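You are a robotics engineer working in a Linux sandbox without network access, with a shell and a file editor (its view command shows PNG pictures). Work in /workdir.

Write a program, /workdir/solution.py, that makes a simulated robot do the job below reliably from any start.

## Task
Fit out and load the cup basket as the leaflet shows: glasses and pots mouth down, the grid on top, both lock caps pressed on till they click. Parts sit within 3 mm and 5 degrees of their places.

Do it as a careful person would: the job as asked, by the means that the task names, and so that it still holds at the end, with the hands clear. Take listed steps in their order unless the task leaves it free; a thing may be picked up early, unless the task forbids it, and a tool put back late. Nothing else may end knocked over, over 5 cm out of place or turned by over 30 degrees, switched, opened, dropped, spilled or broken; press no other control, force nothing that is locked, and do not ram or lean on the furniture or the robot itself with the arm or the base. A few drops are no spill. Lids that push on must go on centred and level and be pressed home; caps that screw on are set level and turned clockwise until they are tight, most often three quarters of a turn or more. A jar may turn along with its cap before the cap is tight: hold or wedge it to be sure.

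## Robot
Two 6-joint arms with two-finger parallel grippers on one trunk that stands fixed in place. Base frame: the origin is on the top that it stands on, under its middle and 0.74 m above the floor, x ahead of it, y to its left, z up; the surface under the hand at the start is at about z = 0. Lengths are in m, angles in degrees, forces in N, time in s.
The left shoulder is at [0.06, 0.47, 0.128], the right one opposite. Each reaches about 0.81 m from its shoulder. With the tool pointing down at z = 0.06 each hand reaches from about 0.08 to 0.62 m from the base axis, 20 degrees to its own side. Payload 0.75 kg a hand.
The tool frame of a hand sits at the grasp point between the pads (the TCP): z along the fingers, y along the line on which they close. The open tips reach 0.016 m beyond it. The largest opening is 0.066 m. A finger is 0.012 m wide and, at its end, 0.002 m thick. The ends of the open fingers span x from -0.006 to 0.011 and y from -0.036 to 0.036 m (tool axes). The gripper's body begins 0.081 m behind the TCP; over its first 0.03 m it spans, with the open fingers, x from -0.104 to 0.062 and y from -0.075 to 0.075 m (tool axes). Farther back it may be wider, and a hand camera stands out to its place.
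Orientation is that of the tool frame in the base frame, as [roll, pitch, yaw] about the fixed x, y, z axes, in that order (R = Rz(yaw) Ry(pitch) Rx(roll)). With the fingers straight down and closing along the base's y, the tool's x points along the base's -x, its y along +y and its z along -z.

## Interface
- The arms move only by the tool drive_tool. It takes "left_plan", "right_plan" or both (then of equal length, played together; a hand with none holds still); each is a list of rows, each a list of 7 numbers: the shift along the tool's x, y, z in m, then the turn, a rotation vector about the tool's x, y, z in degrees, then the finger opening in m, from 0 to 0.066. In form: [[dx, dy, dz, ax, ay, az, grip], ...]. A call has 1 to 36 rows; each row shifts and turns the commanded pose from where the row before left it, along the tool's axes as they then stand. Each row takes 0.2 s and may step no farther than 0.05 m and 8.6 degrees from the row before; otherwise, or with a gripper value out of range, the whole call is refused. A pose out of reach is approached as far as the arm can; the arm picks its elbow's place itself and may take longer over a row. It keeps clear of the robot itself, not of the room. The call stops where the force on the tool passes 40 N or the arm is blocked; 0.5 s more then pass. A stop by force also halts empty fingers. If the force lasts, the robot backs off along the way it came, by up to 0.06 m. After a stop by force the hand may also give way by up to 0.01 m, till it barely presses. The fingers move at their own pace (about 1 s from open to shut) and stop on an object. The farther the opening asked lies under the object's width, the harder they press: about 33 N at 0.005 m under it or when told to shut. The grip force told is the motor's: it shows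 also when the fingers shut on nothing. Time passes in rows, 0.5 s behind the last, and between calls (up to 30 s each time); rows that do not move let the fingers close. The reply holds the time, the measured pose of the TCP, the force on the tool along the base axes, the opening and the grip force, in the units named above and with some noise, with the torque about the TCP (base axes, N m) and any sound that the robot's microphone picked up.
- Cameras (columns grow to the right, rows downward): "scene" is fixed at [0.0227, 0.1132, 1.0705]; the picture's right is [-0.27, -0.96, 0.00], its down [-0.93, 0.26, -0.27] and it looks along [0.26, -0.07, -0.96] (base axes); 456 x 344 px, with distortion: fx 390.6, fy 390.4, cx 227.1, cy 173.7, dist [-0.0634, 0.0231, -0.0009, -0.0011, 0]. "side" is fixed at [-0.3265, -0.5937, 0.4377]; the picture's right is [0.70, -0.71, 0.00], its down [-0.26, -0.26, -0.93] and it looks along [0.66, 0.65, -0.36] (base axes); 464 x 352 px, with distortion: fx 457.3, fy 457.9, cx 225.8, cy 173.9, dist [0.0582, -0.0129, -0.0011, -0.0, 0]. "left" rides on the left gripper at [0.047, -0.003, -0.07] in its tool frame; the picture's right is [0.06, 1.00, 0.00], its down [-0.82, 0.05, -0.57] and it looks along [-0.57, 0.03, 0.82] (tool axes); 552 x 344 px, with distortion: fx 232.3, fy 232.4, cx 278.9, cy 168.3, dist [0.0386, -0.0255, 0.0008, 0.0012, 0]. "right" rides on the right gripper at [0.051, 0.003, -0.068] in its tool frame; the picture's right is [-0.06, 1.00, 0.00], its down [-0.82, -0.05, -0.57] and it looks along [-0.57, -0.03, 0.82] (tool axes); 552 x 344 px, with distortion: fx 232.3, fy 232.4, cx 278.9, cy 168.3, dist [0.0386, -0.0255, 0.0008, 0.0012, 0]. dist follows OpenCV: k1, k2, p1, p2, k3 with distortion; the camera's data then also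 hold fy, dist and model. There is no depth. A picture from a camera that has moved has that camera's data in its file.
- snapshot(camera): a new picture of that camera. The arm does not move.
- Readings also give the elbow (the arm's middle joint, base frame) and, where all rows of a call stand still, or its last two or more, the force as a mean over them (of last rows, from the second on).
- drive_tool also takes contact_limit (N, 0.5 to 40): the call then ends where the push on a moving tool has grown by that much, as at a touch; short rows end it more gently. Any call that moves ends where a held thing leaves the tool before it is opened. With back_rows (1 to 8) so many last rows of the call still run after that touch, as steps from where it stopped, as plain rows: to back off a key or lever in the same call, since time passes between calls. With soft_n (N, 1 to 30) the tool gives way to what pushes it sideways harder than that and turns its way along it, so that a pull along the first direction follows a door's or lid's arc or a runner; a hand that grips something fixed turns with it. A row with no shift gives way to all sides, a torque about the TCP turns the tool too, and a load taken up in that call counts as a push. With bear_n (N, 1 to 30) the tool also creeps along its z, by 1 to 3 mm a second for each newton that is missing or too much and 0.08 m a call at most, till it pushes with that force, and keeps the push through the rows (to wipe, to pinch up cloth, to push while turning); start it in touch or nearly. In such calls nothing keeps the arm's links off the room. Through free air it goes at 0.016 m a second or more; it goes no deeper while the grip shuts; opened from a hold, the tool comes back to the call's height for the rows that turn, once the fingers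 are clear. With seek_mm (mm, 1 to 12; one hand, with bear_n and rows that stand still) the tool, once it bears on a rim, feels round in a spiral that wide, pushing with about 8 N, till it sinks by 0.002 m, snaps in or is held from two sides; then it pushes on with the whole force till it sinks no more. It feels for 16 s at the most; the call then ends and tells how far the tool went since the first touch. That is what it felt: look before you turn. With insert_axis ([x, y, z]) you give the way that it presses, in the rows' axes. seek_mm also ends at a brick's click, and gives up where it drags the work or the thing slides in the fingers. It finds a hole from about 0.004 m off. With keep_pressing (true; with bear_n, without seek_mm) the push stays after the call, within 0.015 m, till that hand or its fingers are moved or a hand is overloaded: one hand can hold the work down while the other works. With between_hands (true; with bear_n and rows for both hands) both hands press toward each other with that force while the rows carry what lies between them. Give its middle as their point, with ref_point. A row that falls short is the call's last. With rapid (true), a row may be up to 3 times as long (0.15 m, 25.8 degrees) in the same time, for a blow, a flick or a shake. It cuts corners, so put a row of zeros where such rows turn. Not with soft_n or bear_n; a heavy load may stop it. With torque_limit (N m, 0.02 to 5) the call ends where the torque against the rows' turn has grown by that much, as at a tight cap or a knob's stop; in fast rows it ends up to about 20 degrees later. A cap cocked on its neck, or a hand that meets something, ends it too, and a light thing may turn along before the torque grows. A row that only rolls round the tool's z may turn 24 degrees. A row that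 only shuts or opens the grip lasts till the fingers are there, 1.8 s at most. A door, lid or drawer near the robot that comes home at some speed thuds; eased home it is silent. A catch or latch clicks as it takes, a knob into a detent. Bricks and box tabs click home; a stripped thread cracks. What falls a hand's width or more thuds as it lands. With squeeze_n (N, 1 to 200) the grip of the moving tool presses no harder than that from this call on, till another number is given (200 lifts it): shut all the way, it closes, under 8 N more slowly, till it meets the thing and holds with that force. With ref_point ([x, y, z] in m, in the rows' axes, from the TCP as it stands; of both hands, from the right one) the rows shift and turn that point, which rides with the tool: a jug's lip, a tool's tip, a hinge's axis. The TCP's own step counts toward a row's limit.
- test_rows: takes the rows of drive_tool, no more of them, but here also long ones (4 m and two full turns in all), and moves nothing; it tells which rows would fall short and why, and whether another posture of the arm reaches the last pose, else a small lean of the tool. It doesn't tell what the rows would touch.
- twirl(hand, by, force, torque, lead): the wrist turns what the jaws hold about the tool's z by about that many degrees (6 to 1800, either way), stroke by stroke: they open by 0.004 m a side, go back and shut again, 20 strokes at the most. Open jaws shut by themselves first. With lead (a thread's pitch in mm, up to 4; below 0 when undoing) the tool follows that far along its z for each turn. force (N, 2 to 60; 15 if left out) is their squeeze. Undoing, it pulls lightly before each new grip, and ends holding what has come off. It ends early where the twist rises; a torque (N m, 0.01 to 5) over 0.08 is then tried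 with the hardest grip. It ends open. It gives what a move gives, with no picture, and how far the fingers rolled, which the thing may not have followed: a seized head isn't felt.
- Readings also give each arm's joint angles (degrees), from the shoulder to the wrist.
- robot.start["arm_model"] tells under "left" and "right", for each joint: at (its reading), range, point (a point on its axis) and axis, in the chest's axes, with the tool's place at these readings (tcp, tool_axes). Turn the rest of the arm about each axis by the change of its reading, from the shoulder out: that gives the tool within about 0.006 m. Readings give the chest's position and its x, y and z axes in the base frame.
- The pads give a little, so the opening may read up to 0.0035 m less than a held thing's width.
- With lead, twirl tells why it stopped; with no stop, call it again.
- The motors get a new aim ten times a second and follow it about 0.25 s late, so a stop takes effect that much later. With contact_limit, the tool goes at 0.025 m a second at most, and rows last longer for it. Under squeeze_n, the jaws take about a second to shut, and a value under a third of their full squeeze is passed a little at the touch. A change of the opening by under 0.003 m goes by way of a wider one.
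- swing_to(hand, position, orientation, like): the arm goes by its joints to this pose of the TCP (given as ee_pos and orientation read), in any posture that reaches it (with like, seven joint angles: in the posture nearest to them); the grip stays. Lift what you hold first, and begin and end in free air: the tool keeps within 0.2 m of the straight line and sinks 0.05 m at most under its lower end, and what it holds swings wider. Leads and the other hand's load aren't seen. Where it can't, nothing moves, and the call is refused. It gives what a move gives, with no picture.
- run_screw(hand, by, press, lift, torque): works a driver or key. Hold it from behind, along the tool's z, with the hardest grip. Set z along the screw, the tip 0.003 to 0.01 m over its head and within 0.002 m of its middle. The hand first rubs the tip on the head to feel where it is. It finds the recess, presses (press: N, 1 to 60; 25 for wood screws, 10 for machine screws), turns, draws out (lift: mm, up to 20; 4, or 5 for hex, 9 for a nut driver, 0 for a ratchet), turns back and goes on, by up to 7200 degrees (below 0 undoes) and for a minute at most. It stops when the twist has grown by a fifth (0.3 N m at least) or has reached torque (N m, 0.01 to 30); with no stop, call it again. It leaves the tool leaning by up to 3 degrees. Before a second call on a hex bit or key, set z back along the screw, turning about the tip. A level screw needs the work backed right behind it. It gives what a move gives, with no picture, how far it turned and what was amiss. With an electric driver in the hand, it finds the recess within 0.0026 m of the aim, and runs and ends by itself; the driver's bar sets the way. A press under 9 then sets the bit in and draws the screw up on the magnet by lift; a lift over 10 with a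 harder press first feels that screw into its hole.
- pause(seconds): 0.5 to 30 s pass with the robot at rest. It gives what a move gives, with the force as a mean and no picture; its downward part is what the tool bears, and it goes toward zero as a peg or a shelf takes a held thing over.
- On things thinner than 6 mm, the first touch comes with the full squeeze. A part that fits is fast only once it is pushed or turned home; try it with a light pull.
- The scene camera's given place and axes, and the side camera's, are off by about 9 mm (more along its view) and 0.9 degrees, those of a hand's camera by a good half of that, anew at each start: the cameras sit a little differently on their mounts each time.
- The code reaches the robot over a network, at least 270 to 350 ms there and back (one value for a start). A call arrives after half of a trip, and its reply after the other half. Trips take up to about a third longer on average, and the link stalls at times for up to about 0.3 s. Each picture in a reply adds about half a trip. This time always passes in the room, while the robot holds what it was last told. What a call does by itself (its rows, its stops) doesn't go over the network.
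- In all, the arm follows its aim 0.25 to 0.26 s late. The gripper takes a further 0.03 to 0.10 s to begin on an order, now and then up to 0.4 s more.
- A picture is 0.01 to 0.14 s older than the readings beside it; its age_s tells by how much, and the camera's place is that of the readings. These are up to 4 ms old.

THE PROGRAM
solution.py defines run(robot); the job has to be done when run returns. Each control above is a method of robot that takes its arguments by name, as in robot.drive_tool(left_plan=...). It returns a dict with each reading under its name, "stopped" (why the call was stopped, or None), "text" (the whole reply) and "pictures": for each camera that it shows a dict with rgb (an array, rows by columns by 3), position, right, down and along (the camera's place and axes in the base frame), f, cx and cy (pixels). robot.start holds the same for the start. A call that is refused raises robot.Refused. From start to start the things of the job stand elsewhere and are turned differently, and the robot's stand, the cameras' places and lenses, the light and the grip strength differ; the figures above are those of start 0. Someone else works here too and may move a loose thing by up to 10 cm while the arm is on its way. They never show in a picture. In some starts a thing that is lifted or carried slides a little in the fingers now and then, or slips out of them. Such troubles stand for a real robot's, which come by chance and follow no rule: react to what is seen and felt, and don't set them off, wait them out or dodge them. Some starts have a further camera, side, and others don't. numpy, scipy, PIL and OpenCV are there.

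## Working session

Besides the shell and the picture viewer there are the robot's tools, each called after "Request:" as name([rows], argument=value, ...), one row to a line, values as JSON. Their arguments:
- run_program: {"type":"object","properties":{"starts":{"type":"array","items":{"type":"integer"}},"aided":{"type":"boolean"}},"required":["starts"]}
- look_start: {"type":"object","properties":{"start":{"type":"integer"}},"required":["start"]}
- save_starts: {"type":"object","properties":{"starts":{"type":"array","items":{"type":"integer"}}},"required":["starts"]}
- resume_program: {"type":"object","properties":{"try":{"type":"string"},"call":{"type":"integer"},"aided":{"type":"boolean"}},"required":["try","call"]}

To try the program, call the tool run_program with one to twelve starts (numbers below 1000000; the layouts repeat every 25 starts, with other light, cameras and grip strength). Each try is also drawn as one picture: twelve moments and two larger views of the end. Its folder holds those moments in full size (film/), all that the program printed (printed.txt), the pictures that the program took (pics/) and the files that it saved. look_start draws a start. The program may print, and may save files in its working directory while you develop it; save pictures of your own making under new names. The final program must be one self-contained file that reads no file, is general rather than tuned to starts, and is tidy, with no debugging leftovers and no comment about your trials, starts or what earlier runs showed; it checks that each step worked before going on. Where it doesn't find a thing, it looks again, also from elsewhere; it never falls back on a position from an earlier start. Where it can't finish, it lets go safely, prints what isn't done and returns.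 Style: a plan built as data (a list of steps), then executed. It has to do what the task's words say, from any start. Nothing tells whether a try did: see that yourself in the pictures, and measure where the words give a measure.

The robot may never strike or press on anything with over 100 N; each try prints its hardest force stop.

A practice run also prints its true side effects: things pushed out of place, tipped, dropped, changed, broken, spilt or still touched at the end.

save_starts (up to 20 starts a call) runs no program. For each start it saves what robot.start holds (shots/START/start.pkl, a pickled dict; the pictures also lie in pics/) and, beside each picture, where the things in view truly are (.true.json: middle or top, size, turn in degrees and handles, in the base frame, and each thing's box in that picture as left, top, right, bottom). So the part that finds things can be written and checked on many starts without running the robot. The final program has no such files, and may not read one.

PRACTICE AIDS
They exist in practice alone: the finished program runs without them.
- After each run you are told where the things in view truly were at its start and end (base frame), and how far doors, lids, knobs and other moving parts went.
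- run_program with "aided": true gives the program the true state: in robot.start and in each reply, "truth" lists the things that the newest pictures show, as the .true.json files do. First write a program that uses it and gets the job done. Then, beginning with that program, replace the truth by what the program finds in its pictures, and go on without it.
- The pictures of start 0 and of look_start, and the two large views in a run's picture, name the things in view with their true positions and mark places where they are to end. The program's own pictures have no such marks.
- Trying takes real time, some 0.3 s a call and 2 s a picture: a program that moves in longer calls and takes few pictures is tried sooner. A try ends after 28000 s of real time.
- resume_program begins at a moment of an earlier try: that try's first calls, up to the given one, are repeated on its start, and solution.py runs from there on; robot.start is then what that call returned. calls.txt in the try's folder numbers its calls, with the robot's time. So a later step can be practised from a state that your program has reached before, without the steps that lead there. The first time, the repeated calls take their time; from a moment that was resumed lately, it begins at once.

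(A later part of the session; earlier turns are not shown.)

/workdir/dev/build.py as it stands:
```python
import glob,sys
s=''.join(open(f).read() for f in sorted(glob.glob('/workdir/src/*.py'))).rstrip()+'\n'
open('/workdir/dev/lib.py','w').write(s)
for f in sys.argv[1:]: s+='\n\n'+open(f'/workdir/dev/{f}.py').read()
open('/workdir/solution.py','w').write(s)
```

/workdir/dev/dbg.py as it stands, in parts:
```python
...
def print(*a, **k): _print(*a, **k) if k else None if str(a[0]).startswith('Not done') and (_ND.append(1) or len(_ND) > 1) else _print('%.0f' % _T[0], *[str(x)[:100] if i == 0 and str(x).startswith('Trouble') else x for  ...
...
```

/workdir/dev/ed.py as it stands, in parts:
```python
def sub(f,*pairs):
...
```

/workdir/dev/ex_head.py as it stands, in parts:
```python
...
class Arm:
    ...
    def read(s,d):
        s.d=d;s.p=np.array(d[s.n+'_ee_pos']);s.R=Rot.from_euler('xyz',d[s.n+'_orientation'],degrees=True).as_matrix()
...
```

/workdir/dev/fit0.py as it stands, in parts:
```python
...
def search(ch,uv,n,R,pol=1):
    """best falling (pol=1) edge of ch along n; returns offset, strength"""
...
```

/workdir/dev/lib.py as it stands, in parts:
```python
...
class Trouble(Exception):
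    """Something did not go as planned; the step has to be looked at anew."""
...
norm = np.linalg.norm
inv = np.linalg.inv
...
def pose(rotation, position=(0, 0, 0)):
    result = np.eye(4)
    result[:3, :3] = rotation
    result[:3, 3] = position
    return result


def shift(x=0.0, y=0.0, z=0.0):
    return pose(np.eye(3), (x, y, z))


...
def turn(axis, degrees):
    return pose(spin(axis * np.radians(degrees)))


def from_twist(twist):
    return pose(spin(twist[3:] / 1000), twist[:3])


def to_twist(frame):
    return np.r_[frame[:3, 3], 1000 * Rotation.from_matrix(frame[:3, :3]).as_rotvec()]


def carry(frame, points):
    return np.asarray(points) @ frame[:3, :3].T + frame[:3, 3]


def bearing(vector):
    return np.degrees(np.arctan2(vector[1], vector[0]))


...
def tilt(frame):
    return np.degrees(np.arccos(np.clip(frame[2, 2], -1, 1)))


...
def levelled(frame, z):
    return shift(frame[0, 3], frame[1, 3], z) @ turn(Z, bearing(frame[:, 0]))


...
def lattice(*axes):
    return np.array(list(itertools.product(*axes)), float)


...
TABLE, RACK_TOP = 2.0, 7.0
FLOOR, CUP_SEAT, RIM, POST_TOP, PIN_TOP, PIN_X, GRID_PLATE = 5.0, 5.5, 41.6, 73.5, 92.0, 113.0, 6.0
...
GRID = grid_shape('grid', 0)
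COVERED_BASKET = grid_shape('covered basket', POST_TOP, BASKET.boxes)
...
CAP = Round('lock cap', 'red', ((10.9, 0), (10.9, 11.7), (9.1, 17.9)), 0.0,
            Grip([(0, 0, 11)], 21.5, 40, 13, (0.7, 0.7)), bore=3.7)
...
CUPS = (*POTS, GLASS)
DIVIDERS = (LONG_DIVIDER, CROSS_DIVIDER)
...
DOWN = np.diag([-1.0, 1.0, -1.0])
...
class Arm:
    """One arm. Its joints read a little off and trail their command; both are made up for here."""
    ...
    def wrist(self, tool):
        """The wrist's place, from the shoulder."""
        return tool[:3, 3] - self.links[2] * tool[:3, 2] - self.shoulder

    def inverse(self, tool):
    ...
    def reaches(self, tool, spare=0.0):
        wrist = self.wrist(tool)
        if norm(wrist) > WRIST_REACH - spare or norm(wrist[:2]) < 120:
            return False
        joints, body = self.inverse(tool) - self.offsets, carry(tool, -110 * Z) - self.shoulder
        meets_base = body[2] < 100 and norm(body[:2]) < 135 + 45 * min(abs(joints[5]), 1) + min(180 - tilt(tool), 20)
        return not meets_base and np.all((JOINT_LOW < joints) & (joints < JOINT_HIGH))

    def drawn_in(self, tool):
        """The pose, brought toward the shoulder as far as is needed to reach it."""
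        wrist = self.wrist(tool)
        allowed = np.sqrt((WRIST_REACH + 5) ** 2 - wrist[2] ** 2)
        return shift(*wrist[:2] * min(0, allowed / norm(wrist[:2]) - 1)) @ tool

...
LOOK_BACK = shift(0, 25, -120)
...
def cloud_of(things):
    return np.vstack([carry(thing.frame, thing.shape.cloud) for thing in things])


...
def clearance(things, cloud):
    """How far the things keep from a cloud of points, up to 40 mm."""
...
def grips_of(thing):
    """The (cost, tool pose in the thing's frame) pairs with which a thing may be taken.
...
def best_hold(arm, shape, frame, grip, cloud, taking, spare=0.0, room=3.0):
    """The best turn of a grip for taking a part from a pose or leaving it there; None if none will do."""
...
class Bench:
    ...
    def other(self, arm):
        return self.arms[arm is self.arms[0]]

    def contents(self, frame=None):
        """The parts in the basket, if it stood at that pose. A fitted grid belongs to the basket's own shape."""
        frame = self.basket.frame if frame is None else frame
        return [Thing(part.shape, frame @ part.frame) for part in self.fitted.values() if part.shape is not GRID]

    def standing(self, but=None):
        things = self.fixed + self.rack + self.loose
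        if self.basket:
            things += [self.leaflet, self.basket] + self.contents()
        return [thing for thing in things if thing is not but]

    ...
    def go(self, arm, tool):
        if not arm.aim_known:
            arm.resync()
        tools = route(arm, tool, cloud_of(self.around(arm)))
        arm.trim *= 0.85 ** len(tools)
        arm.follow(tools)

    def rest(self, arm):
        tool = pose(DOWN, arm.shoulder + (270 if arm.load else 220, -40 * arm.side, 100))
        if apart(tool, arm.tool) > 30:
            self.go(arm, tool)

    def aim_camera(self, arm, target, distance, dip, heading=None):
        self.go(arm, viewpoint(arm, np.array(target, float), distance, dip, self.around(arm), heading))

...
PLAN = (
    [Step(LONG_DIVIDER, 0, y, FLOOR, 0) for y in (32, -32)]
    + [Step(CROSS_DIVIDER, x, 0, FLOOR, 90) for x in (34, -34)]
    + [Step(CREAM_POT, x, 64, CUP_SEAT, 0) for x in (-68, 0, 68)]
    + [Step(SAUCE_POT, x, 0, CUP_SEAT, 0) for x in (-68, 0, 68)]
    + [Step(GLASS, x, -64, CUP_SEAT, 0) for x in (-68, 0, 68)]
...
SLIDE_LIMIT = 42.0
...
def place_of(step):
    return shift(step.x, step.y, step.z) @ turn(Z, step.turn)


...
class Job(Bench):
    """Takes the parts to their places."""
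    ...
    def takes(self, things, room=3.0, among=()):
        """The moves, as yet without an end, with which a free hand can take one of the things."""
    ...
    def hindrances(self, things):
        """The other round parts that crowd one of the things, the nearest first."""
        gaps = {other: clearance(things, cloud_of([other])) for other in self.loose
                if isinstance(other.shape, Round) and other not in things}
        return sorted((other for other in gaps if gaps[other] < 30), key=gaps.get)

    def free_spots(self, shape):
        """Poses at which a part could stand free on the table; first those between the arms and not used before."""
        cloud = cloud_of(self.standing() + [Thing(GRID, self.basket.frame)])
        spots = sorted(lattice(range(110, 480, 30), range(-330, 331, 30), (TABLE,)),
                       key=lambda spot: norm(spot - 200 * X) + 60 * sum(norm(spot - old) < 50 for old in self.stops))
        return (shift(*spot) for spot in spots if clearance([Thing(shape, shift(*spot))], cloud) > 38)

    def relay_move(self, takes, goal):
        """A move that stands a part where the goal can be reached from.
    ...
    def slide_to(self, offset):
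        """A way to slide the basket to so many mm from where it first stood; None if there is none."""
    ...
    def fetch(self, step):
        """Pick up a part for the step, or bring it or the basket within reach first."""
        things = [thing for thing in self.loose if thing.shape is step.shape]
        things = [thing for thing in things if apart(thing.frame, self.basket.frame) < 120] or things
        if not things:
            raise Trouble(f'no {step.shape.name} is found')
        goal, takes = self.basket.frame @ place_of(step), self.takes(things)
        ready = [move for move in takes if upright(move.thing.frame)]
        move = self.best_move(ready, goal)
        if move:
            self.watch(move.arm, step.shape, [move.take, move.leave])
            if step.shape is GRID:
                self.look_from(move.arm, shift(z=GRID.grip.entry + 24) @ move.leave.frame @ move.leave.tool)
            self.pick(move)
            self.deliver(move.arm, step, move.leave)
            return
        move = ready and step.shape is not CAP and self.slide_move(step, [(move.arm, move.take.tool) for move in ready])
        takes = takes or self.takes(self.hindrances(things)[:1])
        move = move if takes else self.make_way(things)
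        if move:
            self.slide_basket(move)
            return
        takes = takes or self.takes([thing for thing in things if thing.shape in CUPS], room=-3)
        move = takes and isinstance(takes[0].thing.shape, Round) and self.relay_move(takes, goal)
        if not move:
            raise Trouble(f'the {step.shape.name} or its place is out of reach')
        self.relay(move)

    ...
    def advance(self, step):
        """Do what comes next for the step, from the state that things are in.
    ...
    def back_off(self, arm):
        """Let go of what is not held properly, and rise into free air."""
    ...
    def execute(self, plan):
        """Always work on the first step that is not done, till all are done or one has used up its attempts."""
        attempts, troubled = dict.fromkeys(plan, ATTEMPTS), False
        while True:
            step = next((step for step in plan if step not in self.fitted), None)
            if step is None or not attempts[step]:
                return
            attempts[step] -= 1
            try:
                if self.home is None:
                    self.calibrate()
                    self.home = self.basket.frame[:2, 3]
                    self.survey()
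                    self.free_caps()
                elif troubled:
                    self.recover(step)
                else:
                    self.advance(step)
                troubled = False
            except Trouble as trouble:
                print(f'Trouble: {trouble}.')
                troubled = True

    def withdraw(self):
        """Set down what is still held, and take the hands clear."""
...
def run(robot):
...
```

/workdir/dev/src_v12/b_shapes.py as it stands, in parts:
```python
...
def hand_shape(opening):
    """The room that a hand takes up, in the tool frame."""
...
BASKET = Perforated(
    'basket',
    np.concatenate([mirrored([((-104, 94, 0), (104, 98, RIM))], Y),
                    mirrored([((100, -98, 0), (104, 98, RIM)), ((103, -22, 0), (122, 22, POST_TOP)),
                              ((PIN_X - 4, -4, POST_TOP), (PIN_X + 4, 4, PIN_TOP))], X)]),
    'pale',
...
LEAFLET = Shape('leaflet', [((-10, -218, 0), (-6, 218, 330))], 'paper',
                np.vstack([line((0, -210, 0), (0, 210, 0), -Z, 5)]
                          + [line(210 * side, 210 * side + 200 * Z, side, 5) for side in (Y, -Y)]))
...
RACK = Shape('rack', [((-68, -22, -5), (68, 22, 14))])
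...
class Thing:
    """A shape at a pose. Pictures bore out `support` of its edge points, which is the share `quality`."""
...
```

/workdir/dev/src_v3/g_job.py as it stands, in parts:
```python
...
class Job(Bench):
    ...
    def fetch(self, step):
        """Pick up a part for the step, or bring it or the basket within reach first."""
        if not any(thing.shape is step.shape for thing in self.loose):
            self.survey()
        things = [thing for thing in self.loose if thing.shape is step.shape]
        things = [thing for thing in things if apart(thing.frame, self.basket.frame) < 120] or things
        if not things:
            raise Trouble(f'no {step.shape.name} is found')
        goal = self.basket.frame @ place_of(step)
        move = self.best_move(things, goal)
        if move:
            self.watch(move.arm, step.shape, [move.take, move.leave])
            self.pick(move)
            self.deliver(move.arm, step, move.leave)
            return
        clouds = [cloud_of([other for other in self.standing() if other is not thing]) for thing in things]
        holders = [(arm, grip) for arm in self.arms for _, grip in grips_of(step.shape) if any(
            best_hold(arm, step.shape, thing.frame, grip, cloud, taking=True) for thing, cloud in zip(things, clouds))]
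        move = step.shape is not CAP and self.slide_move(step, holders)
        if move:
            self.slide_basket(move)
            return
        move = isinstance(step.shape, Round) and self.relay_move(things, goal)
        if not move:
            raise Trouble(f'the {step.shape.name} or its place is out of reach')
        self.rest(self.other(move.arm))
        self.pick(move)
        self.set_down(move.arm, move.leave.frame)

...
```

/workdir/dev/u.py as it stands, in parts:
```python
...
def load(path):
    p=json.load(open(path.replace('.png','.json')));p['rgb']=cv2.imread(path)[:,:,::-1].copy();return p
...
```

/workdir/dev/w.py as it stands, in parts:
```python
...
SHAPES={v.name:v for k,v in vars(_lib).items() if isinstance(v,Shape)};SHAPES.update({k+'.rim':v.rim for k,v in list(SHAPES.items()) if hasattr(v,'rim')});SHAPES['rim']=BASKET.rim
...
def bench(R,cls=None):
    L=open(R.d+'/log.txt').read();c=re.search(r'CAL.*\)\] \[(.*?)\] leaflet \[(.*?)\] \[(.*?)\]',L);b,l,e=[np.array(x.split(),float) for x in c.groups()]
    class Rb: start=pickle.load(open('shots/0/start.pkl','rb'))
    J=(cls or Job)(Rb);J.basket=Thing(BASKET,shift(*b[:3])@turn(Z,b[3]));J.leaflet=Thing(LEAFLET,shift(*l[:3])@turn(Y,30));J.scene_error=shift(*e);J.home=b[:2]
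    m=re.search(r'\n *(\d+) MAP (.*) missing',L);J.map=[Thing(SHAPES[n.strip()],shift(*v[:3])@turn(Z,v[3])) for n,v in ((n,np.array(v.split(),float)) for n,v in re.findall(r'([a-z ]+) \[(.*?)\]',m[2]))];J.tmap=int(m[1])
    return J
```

```bash
cd /workdir && cat > dev/z4.py <<'EOF'
from w import *
S=pickle.load(open('dev/z2.pkl','rb'))
class Rb: start=pickle.load(open('shots/201/start.pkl','rb'))
def scene():
    J=Job(Rb);J.basket=Thing(BASKET,S['basket']);J.leaflet=Thing(LEAFLET,S['leaflet']);J.rack=[Thing(RACK,f) for f in S['rack']];J.loose=[Thing(SHAPES[n],f) for n,f in S['loose']];J.home=np.array([354.32,-44.41])
    for a,o,s in zip(J.arms,S['off'],S['sh']): a.offsets=o;a.shoulder=s
    for st,f in zip(PLAN,S['fitted']): J.fitted[st]=Thing(st.shape,f)
    return J
if __name__=='__main__':
  J=scene();s=PLAN[2];T=J.takes([t for t in J.loose if t.shape is s.shape])
  others = cloud_of(J.fixed + J.rack + J.loose + [J.leaflet]);carried = cloud_of([J.basket] + J.contents())
  for y in range(0,90,10):
    row=''
    for x in range(-80,41,10):
        slide=shift(*J.home+(x,y)-J.basket.frame[:2,3]);goal,cloud=slide@J.basket.frame@place_of(s),np.vstack([others,carry(slide,carried)])
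        h=sum(bool(best_hold(m.arm,s.shape,goal,m.take.tool,cloud,taking=False,spare=15)) for m in T[:7])
        row+=' %d%s'%(h,'+' if J.slide_to(np.array((x,y))) else '-')
    print(y,row)
  slide=shift(-10,40);goal=slide@J.basket.frame@place_of(s)
  for m in T[:7]:
    for d in s.shape.turns:
        tool=goal@turn(Z,d)@m.take.tool;hand=hand_shape(11);raised=shift(z=41)@tool;a=m.arm
        print(round(180-tilt(tool)),d,a.reaches(raised,15),a.reaches(tool),round(norm(a.wrist(raised))),np.degrees(a.inverse(raised)).round(),[ '%s %.1f'%(t.shape.name[:5],clearance([Thing(hand,tool)],carry(slide,cloud_of([t])))) for t in [J.basket]+J.contents()],'%.1f'%clearance([Thing(hand,raised)],carry(slide,carried)),'%.1f'%clearance([Thing(hand,tool),Thing(hand,raised)],others))
EOF
./py dev/z4.py; sed -n '/^def hand_shape/,/^$/p' src/b_shapes.py; sed -n '/^class Shape/,/^class Div/p' src/b_shapes.py
```

```text
0  0- 0- 0- 0- 0+ 0+ 0+ 0+ 0+ 0+ 0+ 0+ 0+
10  0- 0- 0- 0- 0+ 0+ 0+ 0+ 0+ 0+ 0+ 0+ 0+
20  2- 1- 0- 0+ 0+ 0+ 0+ 0+ 0+ 0+ 0+ 0+ 0+
30  2- 2- 2- 2- 0- 0- 0- 0+ 0+ 0+ 0+ 0+ 0+
40  3- 3- 2- 2- 2- 2- 1- 0- 0+ 0- 0- 0- 0-
50  3- 3- 3- 3- 2- 2- 2- 2- 1- 0- 0- 0- 0-
60  3- 3- 3- 3- 3- 3- 2- 2- 2- 2- 1- 0- 0-
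70  3- 3- 3- 3- 3- 3- 3- 3- 2- 2- 2- 1- 0-
80  5- 4- 3- 3- 3- 3- 3- 3- 3- 2- 2- 2- 2-
0 0 False False 602 [-61.  22.  13.   0.  99. -55.] ['baske 37.5', 'long  12.5', 'long  15.2'] 32.6 40.0
0 180 False True 599 [-61.  25.  17.   0.  97. 125.] ['baske 37.5', 'long  13.4', 'long  13.0'] 31.9 40.0
10 0 False True 582 [-64.  32.  32.   8.  84. -58.] ['baske 37.5', 'long  16.7', 'long  9.1'] 32.8 40.0
10 180 False False 619 [-58.  15.   0.  -8. 111. 125.] ['baske 37.5', 'long  7.8', 'long  19.3'] 31.8 40.0
10 0 False False 622 [-58.  15.   0.  -8. 111. -54.] ['baske 37.5', 'long  7.5', 'long  21.3'] 32.6 40.0
10 180 False True 579 [-64.  33.  35.   9.  83. 121.] ['baske 37.5', 'long  19.0', 'long  6.8'] 32.3 40.0
20 0 True True 562 [-67.  37.  44.  18.  74. -64.] ['baske 36.9', 'long  19.2', 'long  3.0'] 33.5 40.0
20 180 False False 638 [-56.  14.   0. -17. 116. 125.] ['baske 36.9', 'long  3.1', 'long  23.3'] 32.1 40.0
20 0 False False 642 [-55.  14.   0. -17. 116. -55.] ['baske 36.1', 'long  3.1', 'long  24.2'] 33.0 40.0
20 180 True True 559 [-67.  38.  46.  18.  73. 115.] ['baske 36.1', 'long  20.4', 'long  1.5'] 33.2 40.0
28 0 True True 547 [-69.  40.  51.  27.  68. -71.] ['baske 35.5', 'long  20.9', 'long  -1.0'] 34.2 40.0
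28 180 False False 653 [-54.  12.   0. -24. 120. 124.] ['baske 35.5', 'long  -0.0', 'long  24.8'] 32.6 40.0
35 0 True True 534 [-72.  42.  56.  35.  64. -78.] ['baske 25.2', 'long  20.7', 'long  -4.5'] 34.5 40.0
35 180 False False 665 [-52.  11.   0. -30. 123. 122.] ['baske 24.4', 'long  -2.3', 'long  24.6'] 32.8 40.0
def hand_shape(opening):
    """The room that a hand takes up, in the tool frame."""
    finger = np.array([((-4, 0, 8), (11, 5, 16)), ((-7, 0, 0), (12, 9, 8)), ((-12, 1, -15), (15, 15, 0)),
                       ((-27, 3, -81), (28, 26, -15))]) + Y * opening / 2
    body = [((30, -18, -111), (62, 18, -64)), ((-45, -75, -150), (45, 75, -81)),
            ((-110, -32, -170), (0, 32, -81)), ((-40, -45, -240), (40, 45, -150))]
    return Shape('hand', np.concatenate([mirrored(finger, Y), body]))

class Shape:
    """A kind of thing, with its origin under its middle.

    `outline` is its edge table as seen from above, `boxes` are the room it takes up, `turns` are
    the turns about its axis that leave it the same, `fallen` are the poses in which it may rest
    after a fall, and `rim` is the shape without its holes.
    """
    turns = (0, 180)
    fallen = []

    def __init__(self, name, boxes, colour=None, outline=None, grip=None):
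        self.name, self.colour, self.outline, self.grip = name, colour, outline, grip
        self.boxes = np.array(boxes, float)
        self.height = self.boxes[:, 1, 2].max()
        spacing = 12 if self.height < 100 else 25
        self.cloud = np.vstack([
            lattice(*[np.linspace(a, b, 1 + int(np.ceil((b - a - 4) / spacing))) for a, b in zip(*box)])
            for box in self.boxes])
        self.corners = np.vstack([lattice(*box.T) for box in self.boxes])
        self.radius = norm(self.cloud[:, :2], axis=1).max()
        self.rim = self

    def edges(self, eye):
        """The edges that show from a point given in the shape's frame."""
        return self.outline

    def width_in(self, tool):
        """The width between the pads of a tool whose pose is given in the shape's frame."""
        return self.grip.width


class Divider(Shape):
```

```bash
cd /workdir && nproc && cat dev/ed.py && cat > dev/sim.py <<'EOF'
"""planning-only simulation: ./py dev/sim.py first count [procs]"""
from w import *
import lib,io,contextlib,multiprocessing as mp,traceback
LOGS={}
for d in sorted(glob.glob('runs/0[3-6]*_start*/log.txt')):
    L=open(d).read();m=re.search(r'\n *(\d+) MAP (.*) missing (.*)',L)
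    if m and m[3]=='[]' and re.search(r'CAL.*\)\] \[(.*?)\] leaflet \[(.*?)\] \[(.*?)\]',L) and m[2].count(';')==15: LOGS.setdefault(int(d.split('start')[1].split('/')[0])%25,[]).append(d[:-8])
def follow(s,tools):
    if len(tools): s.joints=s.inverse(s.drawn_in(tools[-1]))-s.offsets
    return 'click'
Arm.follow=follow;Arm.resync=lambda s:None
def grip(s,o): s.opening=o;s.width=o
Arm.grip=grip
Arm.settle=lambda s,tool,*a,**k:s.follow([tool])
class Sim(Job):
    def noise(s,mm,mrad): return from_twist(s.rng.normal(0,1,6)*np.r_[mm,mm,mm/2,mrad/2,mrad/2,mrad])
    def calibrate(s): pass
    def survey(s):
        for a in s.arms: s.rest(a)
    def disturb(s,t):
        for _ in range(50):
            a=s.rng.uniform(0,360);f=shift(*s.rng.uniform(30,100)*turn(Z,a)[:2,0])@t.frame@turn(Z,s.rng.uniform(-15,15))
            oth=[x for x in s.fixed+s.rack+s.loose+[s.leaflet]+([] if t is s.basket else [Thing(GRID,s.basket.frame),s.basket]) if x is not t]
            if clearance([Thing(t.shape,f)]+[Thing(GRID,f)]*(t is s.basket),cloud_of(oth))>8 and clearance(oth,cloud_of([Thing(t.shape,f)]))>8 and 90<f[0,3]<560 and abs(f[1,3])<480:
                t.frame=f;print('MOVED',t.shape.name,f[:2,3].round());return
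    def grasp(s,move):
        arm,shape,hold=move.arm,move.thing.shape,move.take
        s.tried.append(hold.frame@hold.tool)
        if shape in DIVIDERS: s.aim_camera(arm,carry(hold.frame,25*Z),230,62,bearing(hold.frame[:,1]))
        s.go(arm,hold.frame@hold.tool@LOOK_BACK)
        if shape not in DIVIDERS and move.thing is not s.basket and s.rng.random()<s.p*(4 if shape in (GRID,CAP) else 1):
            s.disturb(move.thing);raise Trouble('moved')
        s.loose=[t for t in s.loose if t is not move.thing]
        arm.follow([hold.frame@hold.tool]);arm.opening=0;arm.width=shape.grip.width
        return Thing(shape,shift(*s.rng.normal(0,.7,3)*(1,0,1))@inv(hold.tool))
    def measure_load(s,*a,**k): pass
    def miss(s,arm,place): return to_twist(inv(s.basket.frame@place)@arm.tool@arm.load.frame)
    def far_look(s,*a): return None,s.basket.frame
    def look_from(s,arm,tool): s.go(arm,tool)
    def find_basket(s):
        arm=[a for a in s.arms if a.load is None][0];s.rest(s.other(arm));s.aim_camera(arm,carry(s.basket.frame,40*Z),330,62)
    def slide_basket(s,m):
        print('slide',(m.leave.frame-m.take.frame)[:2,3].round());Job.slide_basket(s,m);s.basket.frame=levelled(s.basket.frame@s.noise(3,10),TABLE)
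    def set_down(s,a,f): print('relay',a.load.shape.name,f[:2,3].round());Job.set_down(s,a,f)
    def check(s,arm,steps):
        for st in steps:
            s.fitted[st]=Thing(st.shape,place_of(st)@s.noise(.8,8))
            if st.shape is GRID: s.basket=Thing(COVERED_BASKET,s.basket.frame)
    def recover(s,step):
        for a in s.arms: s.back_off(a)
        s.find_basket();s.doubted=None
def one(seed):
    rng=np.random.default_rng(seed);ds=LOGS[sorted(LOGS)[seed%len(LOGS)]]
    class R: d=ds[rng.integers(len(ds))]
    J=bench(R,Sim);J.rng=rng;J.p=0.05;J.home=None
    J.loose=[Thing(t.shape,shift(*rng.normal(0,1,3))@t.frame) for t in J.map];J.rack=[Thing(RACK,t.frame) for t in J.loose if t.shape in DIVIDERS]
    for a in J.arms:
        a.offsets=rng.normal(0,1,6)*(.03,.005,.003,.06,.04,.04);a.follow([pose(DOWN,a.shoulder+(220,-40*a.side,100))])
    o=io.StringIO();t0=time.time()
    with contextlib.redirect_stdout(o):
        try:
            if rng.random()<.4: J.disturb(J.basket)
            J.execute(PLAN);J.withdraw()
        except Exception: print(traceback.format_exc()[-600:])
    ok=len(J.fitted)==len(PLAN);L=o.getvalue().replace('Trouble: ','').split('\n');L=[l+('x%d'%n if n>1 else '') for l,n in ((k,len(list(g))) for k,g in itertools.groupby(L)) if l!='moved.']
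    return seed,ok,R.d[5:],time.time()-t0,' | '.join(L)
if __name__=='__main__':
    seeds=[int(x) for x in sys.argv[1].split(',')] if ',' in sys.argv[1] else range(int(sys.argv[1]),int(sys.argv[1])+int(sys.argv[2]))
    n=0
    with mp.Pool(os.cpu_count()) as P:
        for r in P.imap_unordered(one,seeds):
            n+=r[1]
            if not r[1] or len(seeds)<10: print(r[0],'ok' if r[1] else 'FAIL',r[2],'%.0fs'%r[3],r[4][:700],flush=True)
    print(n,'of',len(seeds),'layouts',len(LOGS))
EOF
time ./py dev/sim.py 0 8
```

```text
2
def sub(f,*pairs):
    import glob
    p=glob.glob(f'/workdir/src/{f}_*.py')[0] if len(f)==1 else f;s=open(p).read()
    for a,b in zip(pairs[::2],pairs[1::2]):
        if isinstance(a,tuple):
            assert s.count(a[0])==1,(s.count(a[0]),a[0]);i=s.index(a[0]);j=s.index(a[1],i+1);s=s[:i]+b+s[j:]
        else:
            assert s.count(a)==1,(s.count(a),a);s=s.replace(a,b)
    open(p,'w').write(s)
1 ok 042_start126 24s slide [-10.  30.] | MOVED lock cap [286. 223.] | 
0 ok 051_start150 26s MOVED basket [274.  21.] | the left arm has no free way. | 
2 ok 051_start152 21s MOVED basket [398. -31.] | slide [-50.  20.] | slide [ 51. -17.] | MOVED grid [211. 210.] | 
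3 ok 051_start153 29s slide [-10. -40.] | MOVED grid [255. 366.] | MOVED grid [269. 328.] | MOVED grid [301. 413.] | MOVED lock cap [149. 181.] | MOVED lock cap [197. 182.] | MOVED lock cap [109. 151.] | 
4 ok 044_start129 21s MOVED lock cap [ 267. -248.] | 
5 ok 044_start130 23s 
6 ok 040_start131 23s MOVED lock cap [168.  30.] | MOVED lock cap [ 445. -292.] | 
7 ok 040_start132 22s slide [-30.  50.] | slide [ 31. -50.] | MOVED grid [247. 288.] | MOVED lock cap [ 388. -350.] | 
8 of 8 layouts 21
real	1m40.591s
user	3m5.436s
sys	0m2.493s
```

```bash
cd /workdir && ./py - <<'EOF'
from ed import sub
sub('dev/sim.py',"runs/0[3-6]*_start*","runs/0[2-6]*_start*","def one(seed):","""if not os.environ.get('FULL'):
    Sim.go=lambda s,a,t:a.follow([t]);Sim.watch=Sim.aim_camera=lambda *a,**k:None;Arm.creep=lambda s,*t,**k:s.follow(t)
def one(seed):""")
EOF
time timeout 280 ./py dev/sim.py 100 100
```

```text
real	4m40.015s
user	0m0.418s
sys	0m0.042s
```

```bash
cd /workdir && pkill -f dev/sim.py; ./py - <<'EOF' 2>&1 | cut -c1-150 | head -40
import cProfile,pstats,sim
print(sorted(sim.LOGS))
cProfile.run('print(sim.one(104))','/tmp/p')
pstats.Stats('/tmp/p').sort_stats('cumtime').print_stats(16)
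EOF
```

```text
[0, 1, 2, 3, 4, 5, 6, 7, 8, 9, 10, 11, 12, 13, 14, 15, 16, 17, 18, 19, 23]
(104, True, '056_start23', 25.22036123275757, 'slide [-33.  22.] | relay lock cap [170.   0.] | relay cream pot [170.  90.] | ')
Thu Dec 24 10:33:00 2026    /tmp/p

         9145209 function calls (9145155 primitive calls) in 25.218 seconds

   Ordered by: cumulative time
   List reduced from 338 to 16 due to restriction <16>

   ncalls  tottime  percall  cumtime  percall filename:lineno(function)
        1    0.000    0.000   25.225   25.225 {built-in method builtins.exec}
        1    0.000    0.000   25.225   25.225 <string>:1(<module>)
        1    0.000    0.000   25.225   25.225 /workdir/dev/sim.py:54(one)
        1    0.000    0.000   25.219   25.219 /workdir/dev/lib.py:2067(execute)
     2154    0.511    0.000   24.475    0.011 /workdir/dev/lib.py:1074(best_hold)
       17    0.000    0.000   24.017    1.413 /workdir/dev/lib.py:1979(advance)
       17    0.001    0.000   23.441    1.379 /workdir/dev/lib.py:1929(fetch)
       26    0.008    0.000   20.911    0.804 /workdir/dev/lib.py:1590(takes)
    34207    7.493    0.000   17.141    0.001 /workdir/dev/lib.py:968(clearance)
   481992    9.016    0.000    9.016    0.000 {method 'reduce' of 'numpy.ufunc' objects}
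    97230    0.473    0.000    4.388    0.000 /workdir/dev/lib.py:813(reaches)
       21    0.003    0.000    3.595    0.171 /workdir/dev/lib.py:1606(best_move)
    69177    1.422    0.000    3.272    0.000 /workdir/dev/lib.py:803(inverse)
   130290    0.052    0.000    3.104    0.000 {method 'max' of 'numpy.ndarray' objects}
```

```bash
cd /workdir && ./py - <<'EOF'
from ed import sub
sub('dev/sim.py',"def one(seed):","""if os.environ.get('NOCUPS'):
    def adv(s,st):
        if st.shape in CUPS and not any(a.load for a in s.arms):
            m=norm(s.basket.frame[:2,3]-s.home)>SLIDE_LIMIT+4 and s.slide_to(np.zeros(2))
            if m: s.slide_basket(m)
            s.loose.remove([t for t in s.loose if t.shape is st.shape][0]);s.check(None,[st])
        else: Job.advance(s,st)
    Sim.advance=adv
def one(seed):""")
EOF
time NOCUPS=1 timeout 250 ./py dev/sim.py 100 168
```

```text
135 FAIL 040_start134 1s the long divider or its place is out of reach.x12 | 
175 FAIL 035_start107 1s MOVED basket [399.   3.] | slide [ -8. -39.] | slide [ 30. -27.] | the long divider or its place is out of reach.x11 | 
216 FAIL 056_start181 1s MOVED basket [312.  18.] | the long divider or its place is out of reach.x12 | 
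232 FAIL 044_start126 1s MOVED basket [378. -22.] | the long divider or its place is out of reach.x12 | 
247 FAIL 033_start91 1s MOVED basket [327.  39.] | the long divider or its place is out of reach.x12 | 
248 FAIL 037_start117 1s the cross divider or its place is out of reach.x12 | 
162 of 168 layouts 21
real	3m36.276s
user	7m7.069s
sys	0m0.278s
```

```bash
cd /workdir && cat > dev/z5.py <<'EOF'
import os,sys;os.environ['NOCUPS']='1'
from sim import *
seen=set();_f=Job.fetch
def f(J,s):
    try: _f(J,s)
    except Trouble as t:
        if 'or its place' in str(t) and id(J) not in seen:
            seen.add(id(J));keep.append(J);P=lambda *a:print(*a,file=sys.stderr)
            th=[t for t in J.loose if t.shape is s.shape];T=J.takes(th);goal=J.basket.frame@place_of(s)
            P(s.shape.name,s[1:],'basket',xyy(J.basket.frame),'parts',[xyy(t.frame)[:4] for t in th],'rack z',[round(t.frame[2,3],1) for t in J.rack],'leaflet',J.leaflet.frame[:2,3],'off',J.arms[0].offsets)
            P(' takes',[(m.arm.name[0],int(m.thing.frame[0,3]),round(180-tilt(m.take.tool))) for m in T],'basket takes',[m.arm.name[0] for m in J.takes([J.basket])])
            if not T:
                for t in th:
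                    for c,g in grips_of(t)[:5]:
                        for d in (0,180):
                            tool=t.frame@turn(Z,d)@g;a=J.arms[0];h=hand_shape(s.shape.grip.opening)
                            P('   ',round(180-tilt(tool)),d,a.reaches(tool),a.reaches(shift(z=41)@tool),a.reaches(a.drawn_in(tool@LOOK_BACK),-10),[(o.shape.name[:5],round(x,1)) for o in J.standing(but=t) for x in [float(clearance([Thing(h,tool)],cloud_of([o])))] if x<4])
            else:
                others = cloud_of(J.fixed + J.rack + J.loose + [J.leaflet]);carried = cloud_of([J.basket] + J.contents())
                n=0
                offs=lattice(range(-150,151,10),range(-150,151,10))
                for o in sorted(offs,key=norm):
                    slide=shift(*J.home+o-J.basket.frame[:2,3]);g,cloud=slide@goal,np.vstack([others,carry(slide,carried)])
                    if any(best_hold(m.arm,s.shape,g,m.take.tool,cloud,taking=False,spare=15) for m in T):
                        P('   ',o,[(t.shape.name[:5],round(x)) for t in J.fixed+J.rack+J.loose+[J.leaflet] for x in [clearance([Thing(BASKET,slide@J.basket.frame)],cloud_of([t]))] if x<12]);n+=1
                        if n==3: break
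        raise
keep=[];Job.fetch=f
for s in sys.argv[1].split(','): print(one(int(s)),flush=True)
EOF
./py dev/z5.py 135,175,216,232,247,248 2>&1 | sed 's/np.float64//g;s/array//g;s/np\.//g' | cut -c1-330
```

```text
long divider (0, 32, 5.0, 0) basket [369.6  40.    2.  -96.5   0. ] parts [([456.72, 353.05,   8.44,  74.  ]), ([479.53, 347.08,   8.92,  74.  ])] rack z [(8.4), (6.2), (8.9), (6.8)] leaflet [507.3  -5.5] off [ 0.01 -0.01  0.   -0.12 -0.   -0.07]
 takes [] basket takes ['l', 'l', 'l', 'l', 'l', 'l', 'l', 'r', 'r', 'r', 'r']
    0 0 True True True [('long ', 0.6)]
    0 180 True True True [('long ', 0.6)]
    10 0 True True True [('long ', 0.6)]
    10 180 True True True [('long ', 0.6)]
    10 0 True True True [('long ', 0.6)]
    10 180 True True True [('long ', 0.6)]
    20 0 True True True [('long ', 0.6)]
    20 180 True True True [('long ', 0.6)]
    20 0 True True True [('long ', 0.6)]
    20 180 True True True [('long ', 0.6)]
    0 0 True True True [('long ', -1.5)]
    0 180 True True True [('long ', -1.5)]
    10 0 True True True [('long ', -2.4)]
    10 180 True True True [('long ', -2.2)]
    10 0 True True True [('long ', -2.2)]
    10 180 True True True [('long ', -2.4)]
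    20 0 True True True [('long ', -2.8)]
    20 180 True True True [('long ', -2.5)]
    20 0 True True True [('long ', -3.4)]
    20 180 True True True [('long ', -3.4)]
(135, False, '040_start134', 1.1287593841552734, 'the long divider or its place is out of reach.x12 | ')
long divider (0, 32, 5.0, 0) basket [ 421.76  -62.66    2.   -103.31    0.  ] parts [([445.52, 231.42,   7.13, 109.  ]), ([469.63, 240.2 ,   9.68, 109.  ])] rack z [(7.1), (9.7), (7.3), (7.2)] leaflet [ 559.4 -117.3] off [ 0.02 -0.01  0.   -0.07 -0.03  0.01]
 takes [] basket takes ['l', 'l', 'r', 'r', 'r', 'r', 'r', 'r', 'r']
    0 0 True True True [('long ', 2.7)]
    0 180 True True True [('long ', 2.7)]
    10 0 True True True [('long ', 2.7)]
    10 180 True True True [('long ', 2.7)]
    10 0 True True True [('long ', 2.7)]
    10 180 True True True [('long ', 2.7)]
    20 0 True True True [('long ', 2.7)]
    20 180 True True True [('long ', 2.7)]
    20 0 True True True [('long ', 2.7)]
    20 180 True True True [('long ', 2.7)]
    0 0 True True True [('long ', 0.6)]
    0 180 True True True [('long ', 0.6)]
    10 0 True True True [('long ', -0.3)]
    10 180 True True True [('long ', -0.2)]
    10 0 True True True [('long ', -1.3)]
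    10 180 True True True [('long ', -0.4)]
    20 0 True True True [('long ', -0.9)]
    20 180 True True True [('long ', -0.6)]
    20 0 True True True [('long ', -1.3)]
    20 180 True True True [('long ', -1.3)]
(175, False, '035_start107', 1.2255878448486328, 'MOVED basket [399.   3.] | slide [ -8. -39.] | slide [ 30. -27.] | the long divider or its place is out of reach.x11 | ')
long divider (0, 32, 5.0, 0) basket [ 311.93   18.07    2.   -105.93    0.  ] parts [([434.04, 294.25,   7.99, 106.  ]), ([458.66, 301.24,   8.18, 105.  ])] rack z [(8.0), (8.2), (4.8), (7.7)] leaflet [495.7 -46.7] off [-0.01 -0.    0.01  0.04  0.08  0.01]
 takes [] basket takes ['l', 'l', 'l', 'l', 'l', 'l', 'l', 'r', 'r', 'r', 'r', 'r']
    0 0 True True True [('long ', 2.5)]
    0 180 True True True [('long ', 2.5)]
    10 0 True True True [('long ', 2.5)]
    10 180 True True True [('long ', 2.5)]
    10 0 True True True [('long ', 2.5)]
    10 180 True True True [('long ', 2.3)]
    20 0 True True True [('long ', 2.3)]
    20 180 True True True [('long ', 2.5)]
    20 0 True True True [('long ', 2.5)]
    20 180 True True True [('long ', 2.3)]
    0 0 True True True [('long ', -1.5)]
    0 180 True True True [('long ', -1.5)]
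    10 0 True True True [('long ', -1.5)]
    10 180 True True True [('long ', -1.3)]
    10 0 True True True [('long ', -1.3)]
    10 180 True True True [('long ', -1.5)]
    20 0 True True True [('long ', -1.5)]
    20 180 True True True [('long ', -1.3)]
    20 0 True True True [('long ', -1.3)]
    20 180 True True True [('long ', -1.7)]
(216, False, '056_start181', 1.1699280738830566, 'MOVED basket [312.  18.] | the long divider or its place is out of reach.x12 | ')
long divider (0, 32, 5.0, 0) basket [378.31 -22.33   2.   -94.97   0.  ] parts [([423.02, 273.29,   4.92,  85.  ]), ([398.12, 275.52,   4.93,  85.  ])] rack z [(4.9), (4.9), (6.5), (5.8)] leaflet [ 544.5 -103.8] off [ 0.05 -0.01  0.    0.01 -0.03 -0.01]
 takes [] basket takes ['l', 'l', 'l', 'l', 'l', 'r', 'r', 'r', 'r', 'r', 'r', 'r']
    0 0 True True True [('long ', -2.0)]
    0 180 True True True [('long ', -2.0)]
    10 0 True True True [('long ', -2.0)]
    10 180 True True True [('long ', -2.0)]
    10 0 True True True [('long ', -2.0)]
    10 180 True True True [('long ', -2.0)]
    20 0 True True True [('long ', -2.0)]
    20 180 True True True [('long ', -2.0)]
    20 0 True True True [('long ', -2.0)]
    20 180 True True True [('long ', -2.0)]
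    0 0 True True True [('long ', 2.0)]
    0 180 True True True [('long ', 2.0)]
    10 0 True True True [('long ', 2.0)]
    10 180 True True True [('long ', 2.0)]
    10 0 True True True [('long ', 2.0)]
    10 180 True True True [('long ', 2.0)]
    20 0 True True True [('long ', 2.0)]
    20 180 True True True [('long ', 2.0)]
    20 0 True True True [('long ', 2.0)]
    20 180 True True True [('long ', 2.0)]
(232, False, '044_start126', 1.1400103569030762, 'MOVED basket [378. -22.] | the long divider or its place is out of reach.x12 | ')
long divider (0, 32, 5.0, 0) basket [327.25  39.27   2.    18.03   0.  ] parts [([414.04, 312.58,   8.15,  85.  ]), ([439.47, 307.7 ,   8.11,  86.  ])] rack z [(8.1), (6.2), (9.1), (8.1)] leaflet [544.7  -8.7] off [-0.03  0.   -0.   -0.05 -0.03 -0.01]
 takes [] basket takes ['l', 'l', 'l', 'l', 'l', 'l', 'l', 'r', 'r', 'r', 'r', 'r', 'r']
    0 0 True True True [('long ', 2.5)]
    0 180 True True True [('long ', 2.7)]
    10 0 True True True [('long ', 2.6)]
    10 180 True True True [('long ', 2.5)]
    10 0 True True True [('long ', 2.5)]
    10 180 True True True [('long ', 2.7)]
    20 0 True True True [('long ', 2.7)]
    20 180 True True True [('long ', 2.5)]
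    20 0 True True True [('long ', 2.5)]
    20 180 True True True [('long ', 2.7)]
    0 0 True True True [('long ', -1.4)]
    0 180 True True True [('long ', -1.4)]
    10 0 True True True [('long ', -1.2)]
    10 180 True True True [('long ', -1.4)]
    10 0 True True True [('long ', -1.4)]
    10 180 True True True [('long ', -1.2)]
    20 0 True True True [('long ', -1.2)]
    20 180 True True True [('long ', -1.4)]
    20 0 True True True [('long ', -1.4)]
    20 180 True True True [('long ', -1.2)]
(247, False, '033_start91', 1.199655294418335, 'MOVED basket [327.  39.] | the long divider or its place is out of reach.x12 | ')
cross divider (34, 0, 5.0, 90) basket [366.3  35.1   2.  -89.    0. ] parts [([589.75, 345.35,   5.86,  80.  ]), ([564.42, 350.46,   5.25,  80.  ])] rack z [(5.9), (5.9), (5.2), (9.9)] leaflet [550.5  -0.3] off [-0.03  0.01 -0.    0.05 -0.1  -0.  ]
 takes [] basket takes ['l', 'l', 'l', 'l', 'l', 'l', 'l', 'r', 'r', 'r', 'r', 'r']
    0 0 True True True [('cross', -1.2)]
    0 180 True True True [('cross', -1.2)]
    10 0 True True True [('cross', -1.2)]
    10 180 True True True [('cross', -1.2)]
    10 0 True True True [('cross', -1.2)]
    10 180 True True True [('cross', -1.2), ('leafl', 3.5)]
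    20 0 True True True [('cross', -1.2)]
    20 180 True True True [('cross', -1.2)]
    20 0 True True True [('cross', -1.2)]
    20 180 True True True [('cross', -1.2), ('leafl', 1.0)]
    0 0 True True True [('cross', 2.8)]
    0 180 True True True [('cross', 2.8)]
    10 0 True True True [('cross', 2.8)]
    10 180 True True True [('cross', 2.8)]
    10 0 True True True [('cross', 2.8)]
    10 180 True True True [('cross', 2.8)]
    20 0 True True True [('cross', 2.8)]
    20 180 True True True [('cross', 2.8)]
    20 0 True True True [('cross', 2.8)]
    20 180 True True True [('cross', 2.8)]
(248, False, '037_start117', 1.2426445484161377, 'the cross divider or its place is out of reach.x12 | ')
```

```bash
cd /workdir && ./py - <<'EOF'
from ed import sub
sub('g',
'''    def free_spots(self, shape):''',
'''    def blockers(self, arm):
        """The round parts that are in the way of the basket when it is slid toward the arm."""
        way = turn(Z, bearing(arm.shoulder - self.basket.frame[:3, 3]))[:2, 0]
        return self.hindrances([Thing(BASKET, shift(*length * way) @ self.basket.frame) for length in (25, 50, 75)])

    def free_spots(self, shape):''',
'''        goal, takes = self.basket.frame @ place_of(step), self.takes(things)
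''',
'''        goal = self.basket.frame @ place_of(step)
        takes = self.takes(things) or self.takes([thing for thing in things if thing.shape in DIVIDERS], room=0)
''',
'''        move = takes and isinstance(takes[0].thing.shape, Round) and self.relay_move(takes, goal)
        if not move:
''',
'''        if takes and not isinstance(takes[0].thing.shape, Round):
            takes = next(filter(None, (self.takes([thing]) for thing in self.blockers(takes[0].arm))), None)
            goal = self.basket.frame @ shift(z=PIN_TOP)
        move = takes and self.relay_move(takes, goal)
        if not move:
            self.doubted = things[0].frame
''')
EOF
python3 dev/build.py && python3 dev/lint.py; cat > dev/z6.py <<'EOF'
import os;os.environ['NOCUPS']='1';os.environ['FULL']='1'
from sim import *
import z4
z4.Job=Sim
J=z4.scene();J.rng=np.random.default_rng(0);J.p=0
for a in J.arms: a.follow([pose(DOWN,a.shoulder+(220,-40*a.side,100))])
J.execute(PLAN);print(len(J.fitted))
EOF
./py dev/z6.py; NOCUPS=1 ./py dev/sim.py 135,175,216,232,247,248; sed -i 's/rng.random()<.4/rng.random()<float(os.environ.get("PB",.4))/' dev/sim.py;  time PB=1 NOCUPS=1 timeout 330 ./py dev/sim.py 300 210
```

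```text
unused def run
local edges {'eye'}
local width_in {'tool'}
undefined set()
2121 lines; >120: 0 >130: 0
relay lock cap [200.   0.]
slide [-21.  40.]
16
175 ok 035_start107 2s MOVED basket [399.   3.] | slide [-10.  20.] | 
135 ok 040_start134 3s MOVED grid [311. 302.] | MOVED grid [320. 333.] | 
216 ok 056_start181 2s MOVED basket [312.  18.] | MOVED lock cap [ 344. -269.] | 
232 ok 044_start126 2s MOVED basket [378. -22.] | slide [-30.  10.] | 
248 ok 037_start117 4s MOVED grid [283. 323.] | MOVED lock cap [198.  51.] | 
247 ok 033_start91 5s MOVED basket [327.  39.] | MOVED lock cap [150. -69.] | MOVED lock cap [147. 112.] | MOVED lock cap [175.  72.] | MOVED lock cap [119.  50.] | MOVED lock cap [136.  21.] | 
6 of 6 layouts 21
480 FAIL 040_start143 2s MOVED basket [232.   2.] | MOVED lock cap [543. -43.] | MOVED lock cap [341.  83.] | the lock cap or its place is out of reach.x12 | 
209 of 210 layouts 21
real	4m40.108s
user	9m13.580s
sys	0m0.260s
```

```bash
cd /workdir && cp -r src dev/src_v13 && python3 dev/build.py && cmp solution.py dev/lib.py; tail -n 14 solution.py
```

```text
                self.rest(arm)
            except Trouble as trouble:
                print(f'Trouble: {trouble}.')


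def run(robot):
    job = Job(robot)
    try:
        job.execute(PLAN)
    finally:
        job.withdraw()
    for step in PLAN:
        if step not in job.fitted:
            print(f'Not done: the {step.shape.name} at x = {step.x:.0f}, y = {step.y:.0f} mm in the basket.')
```

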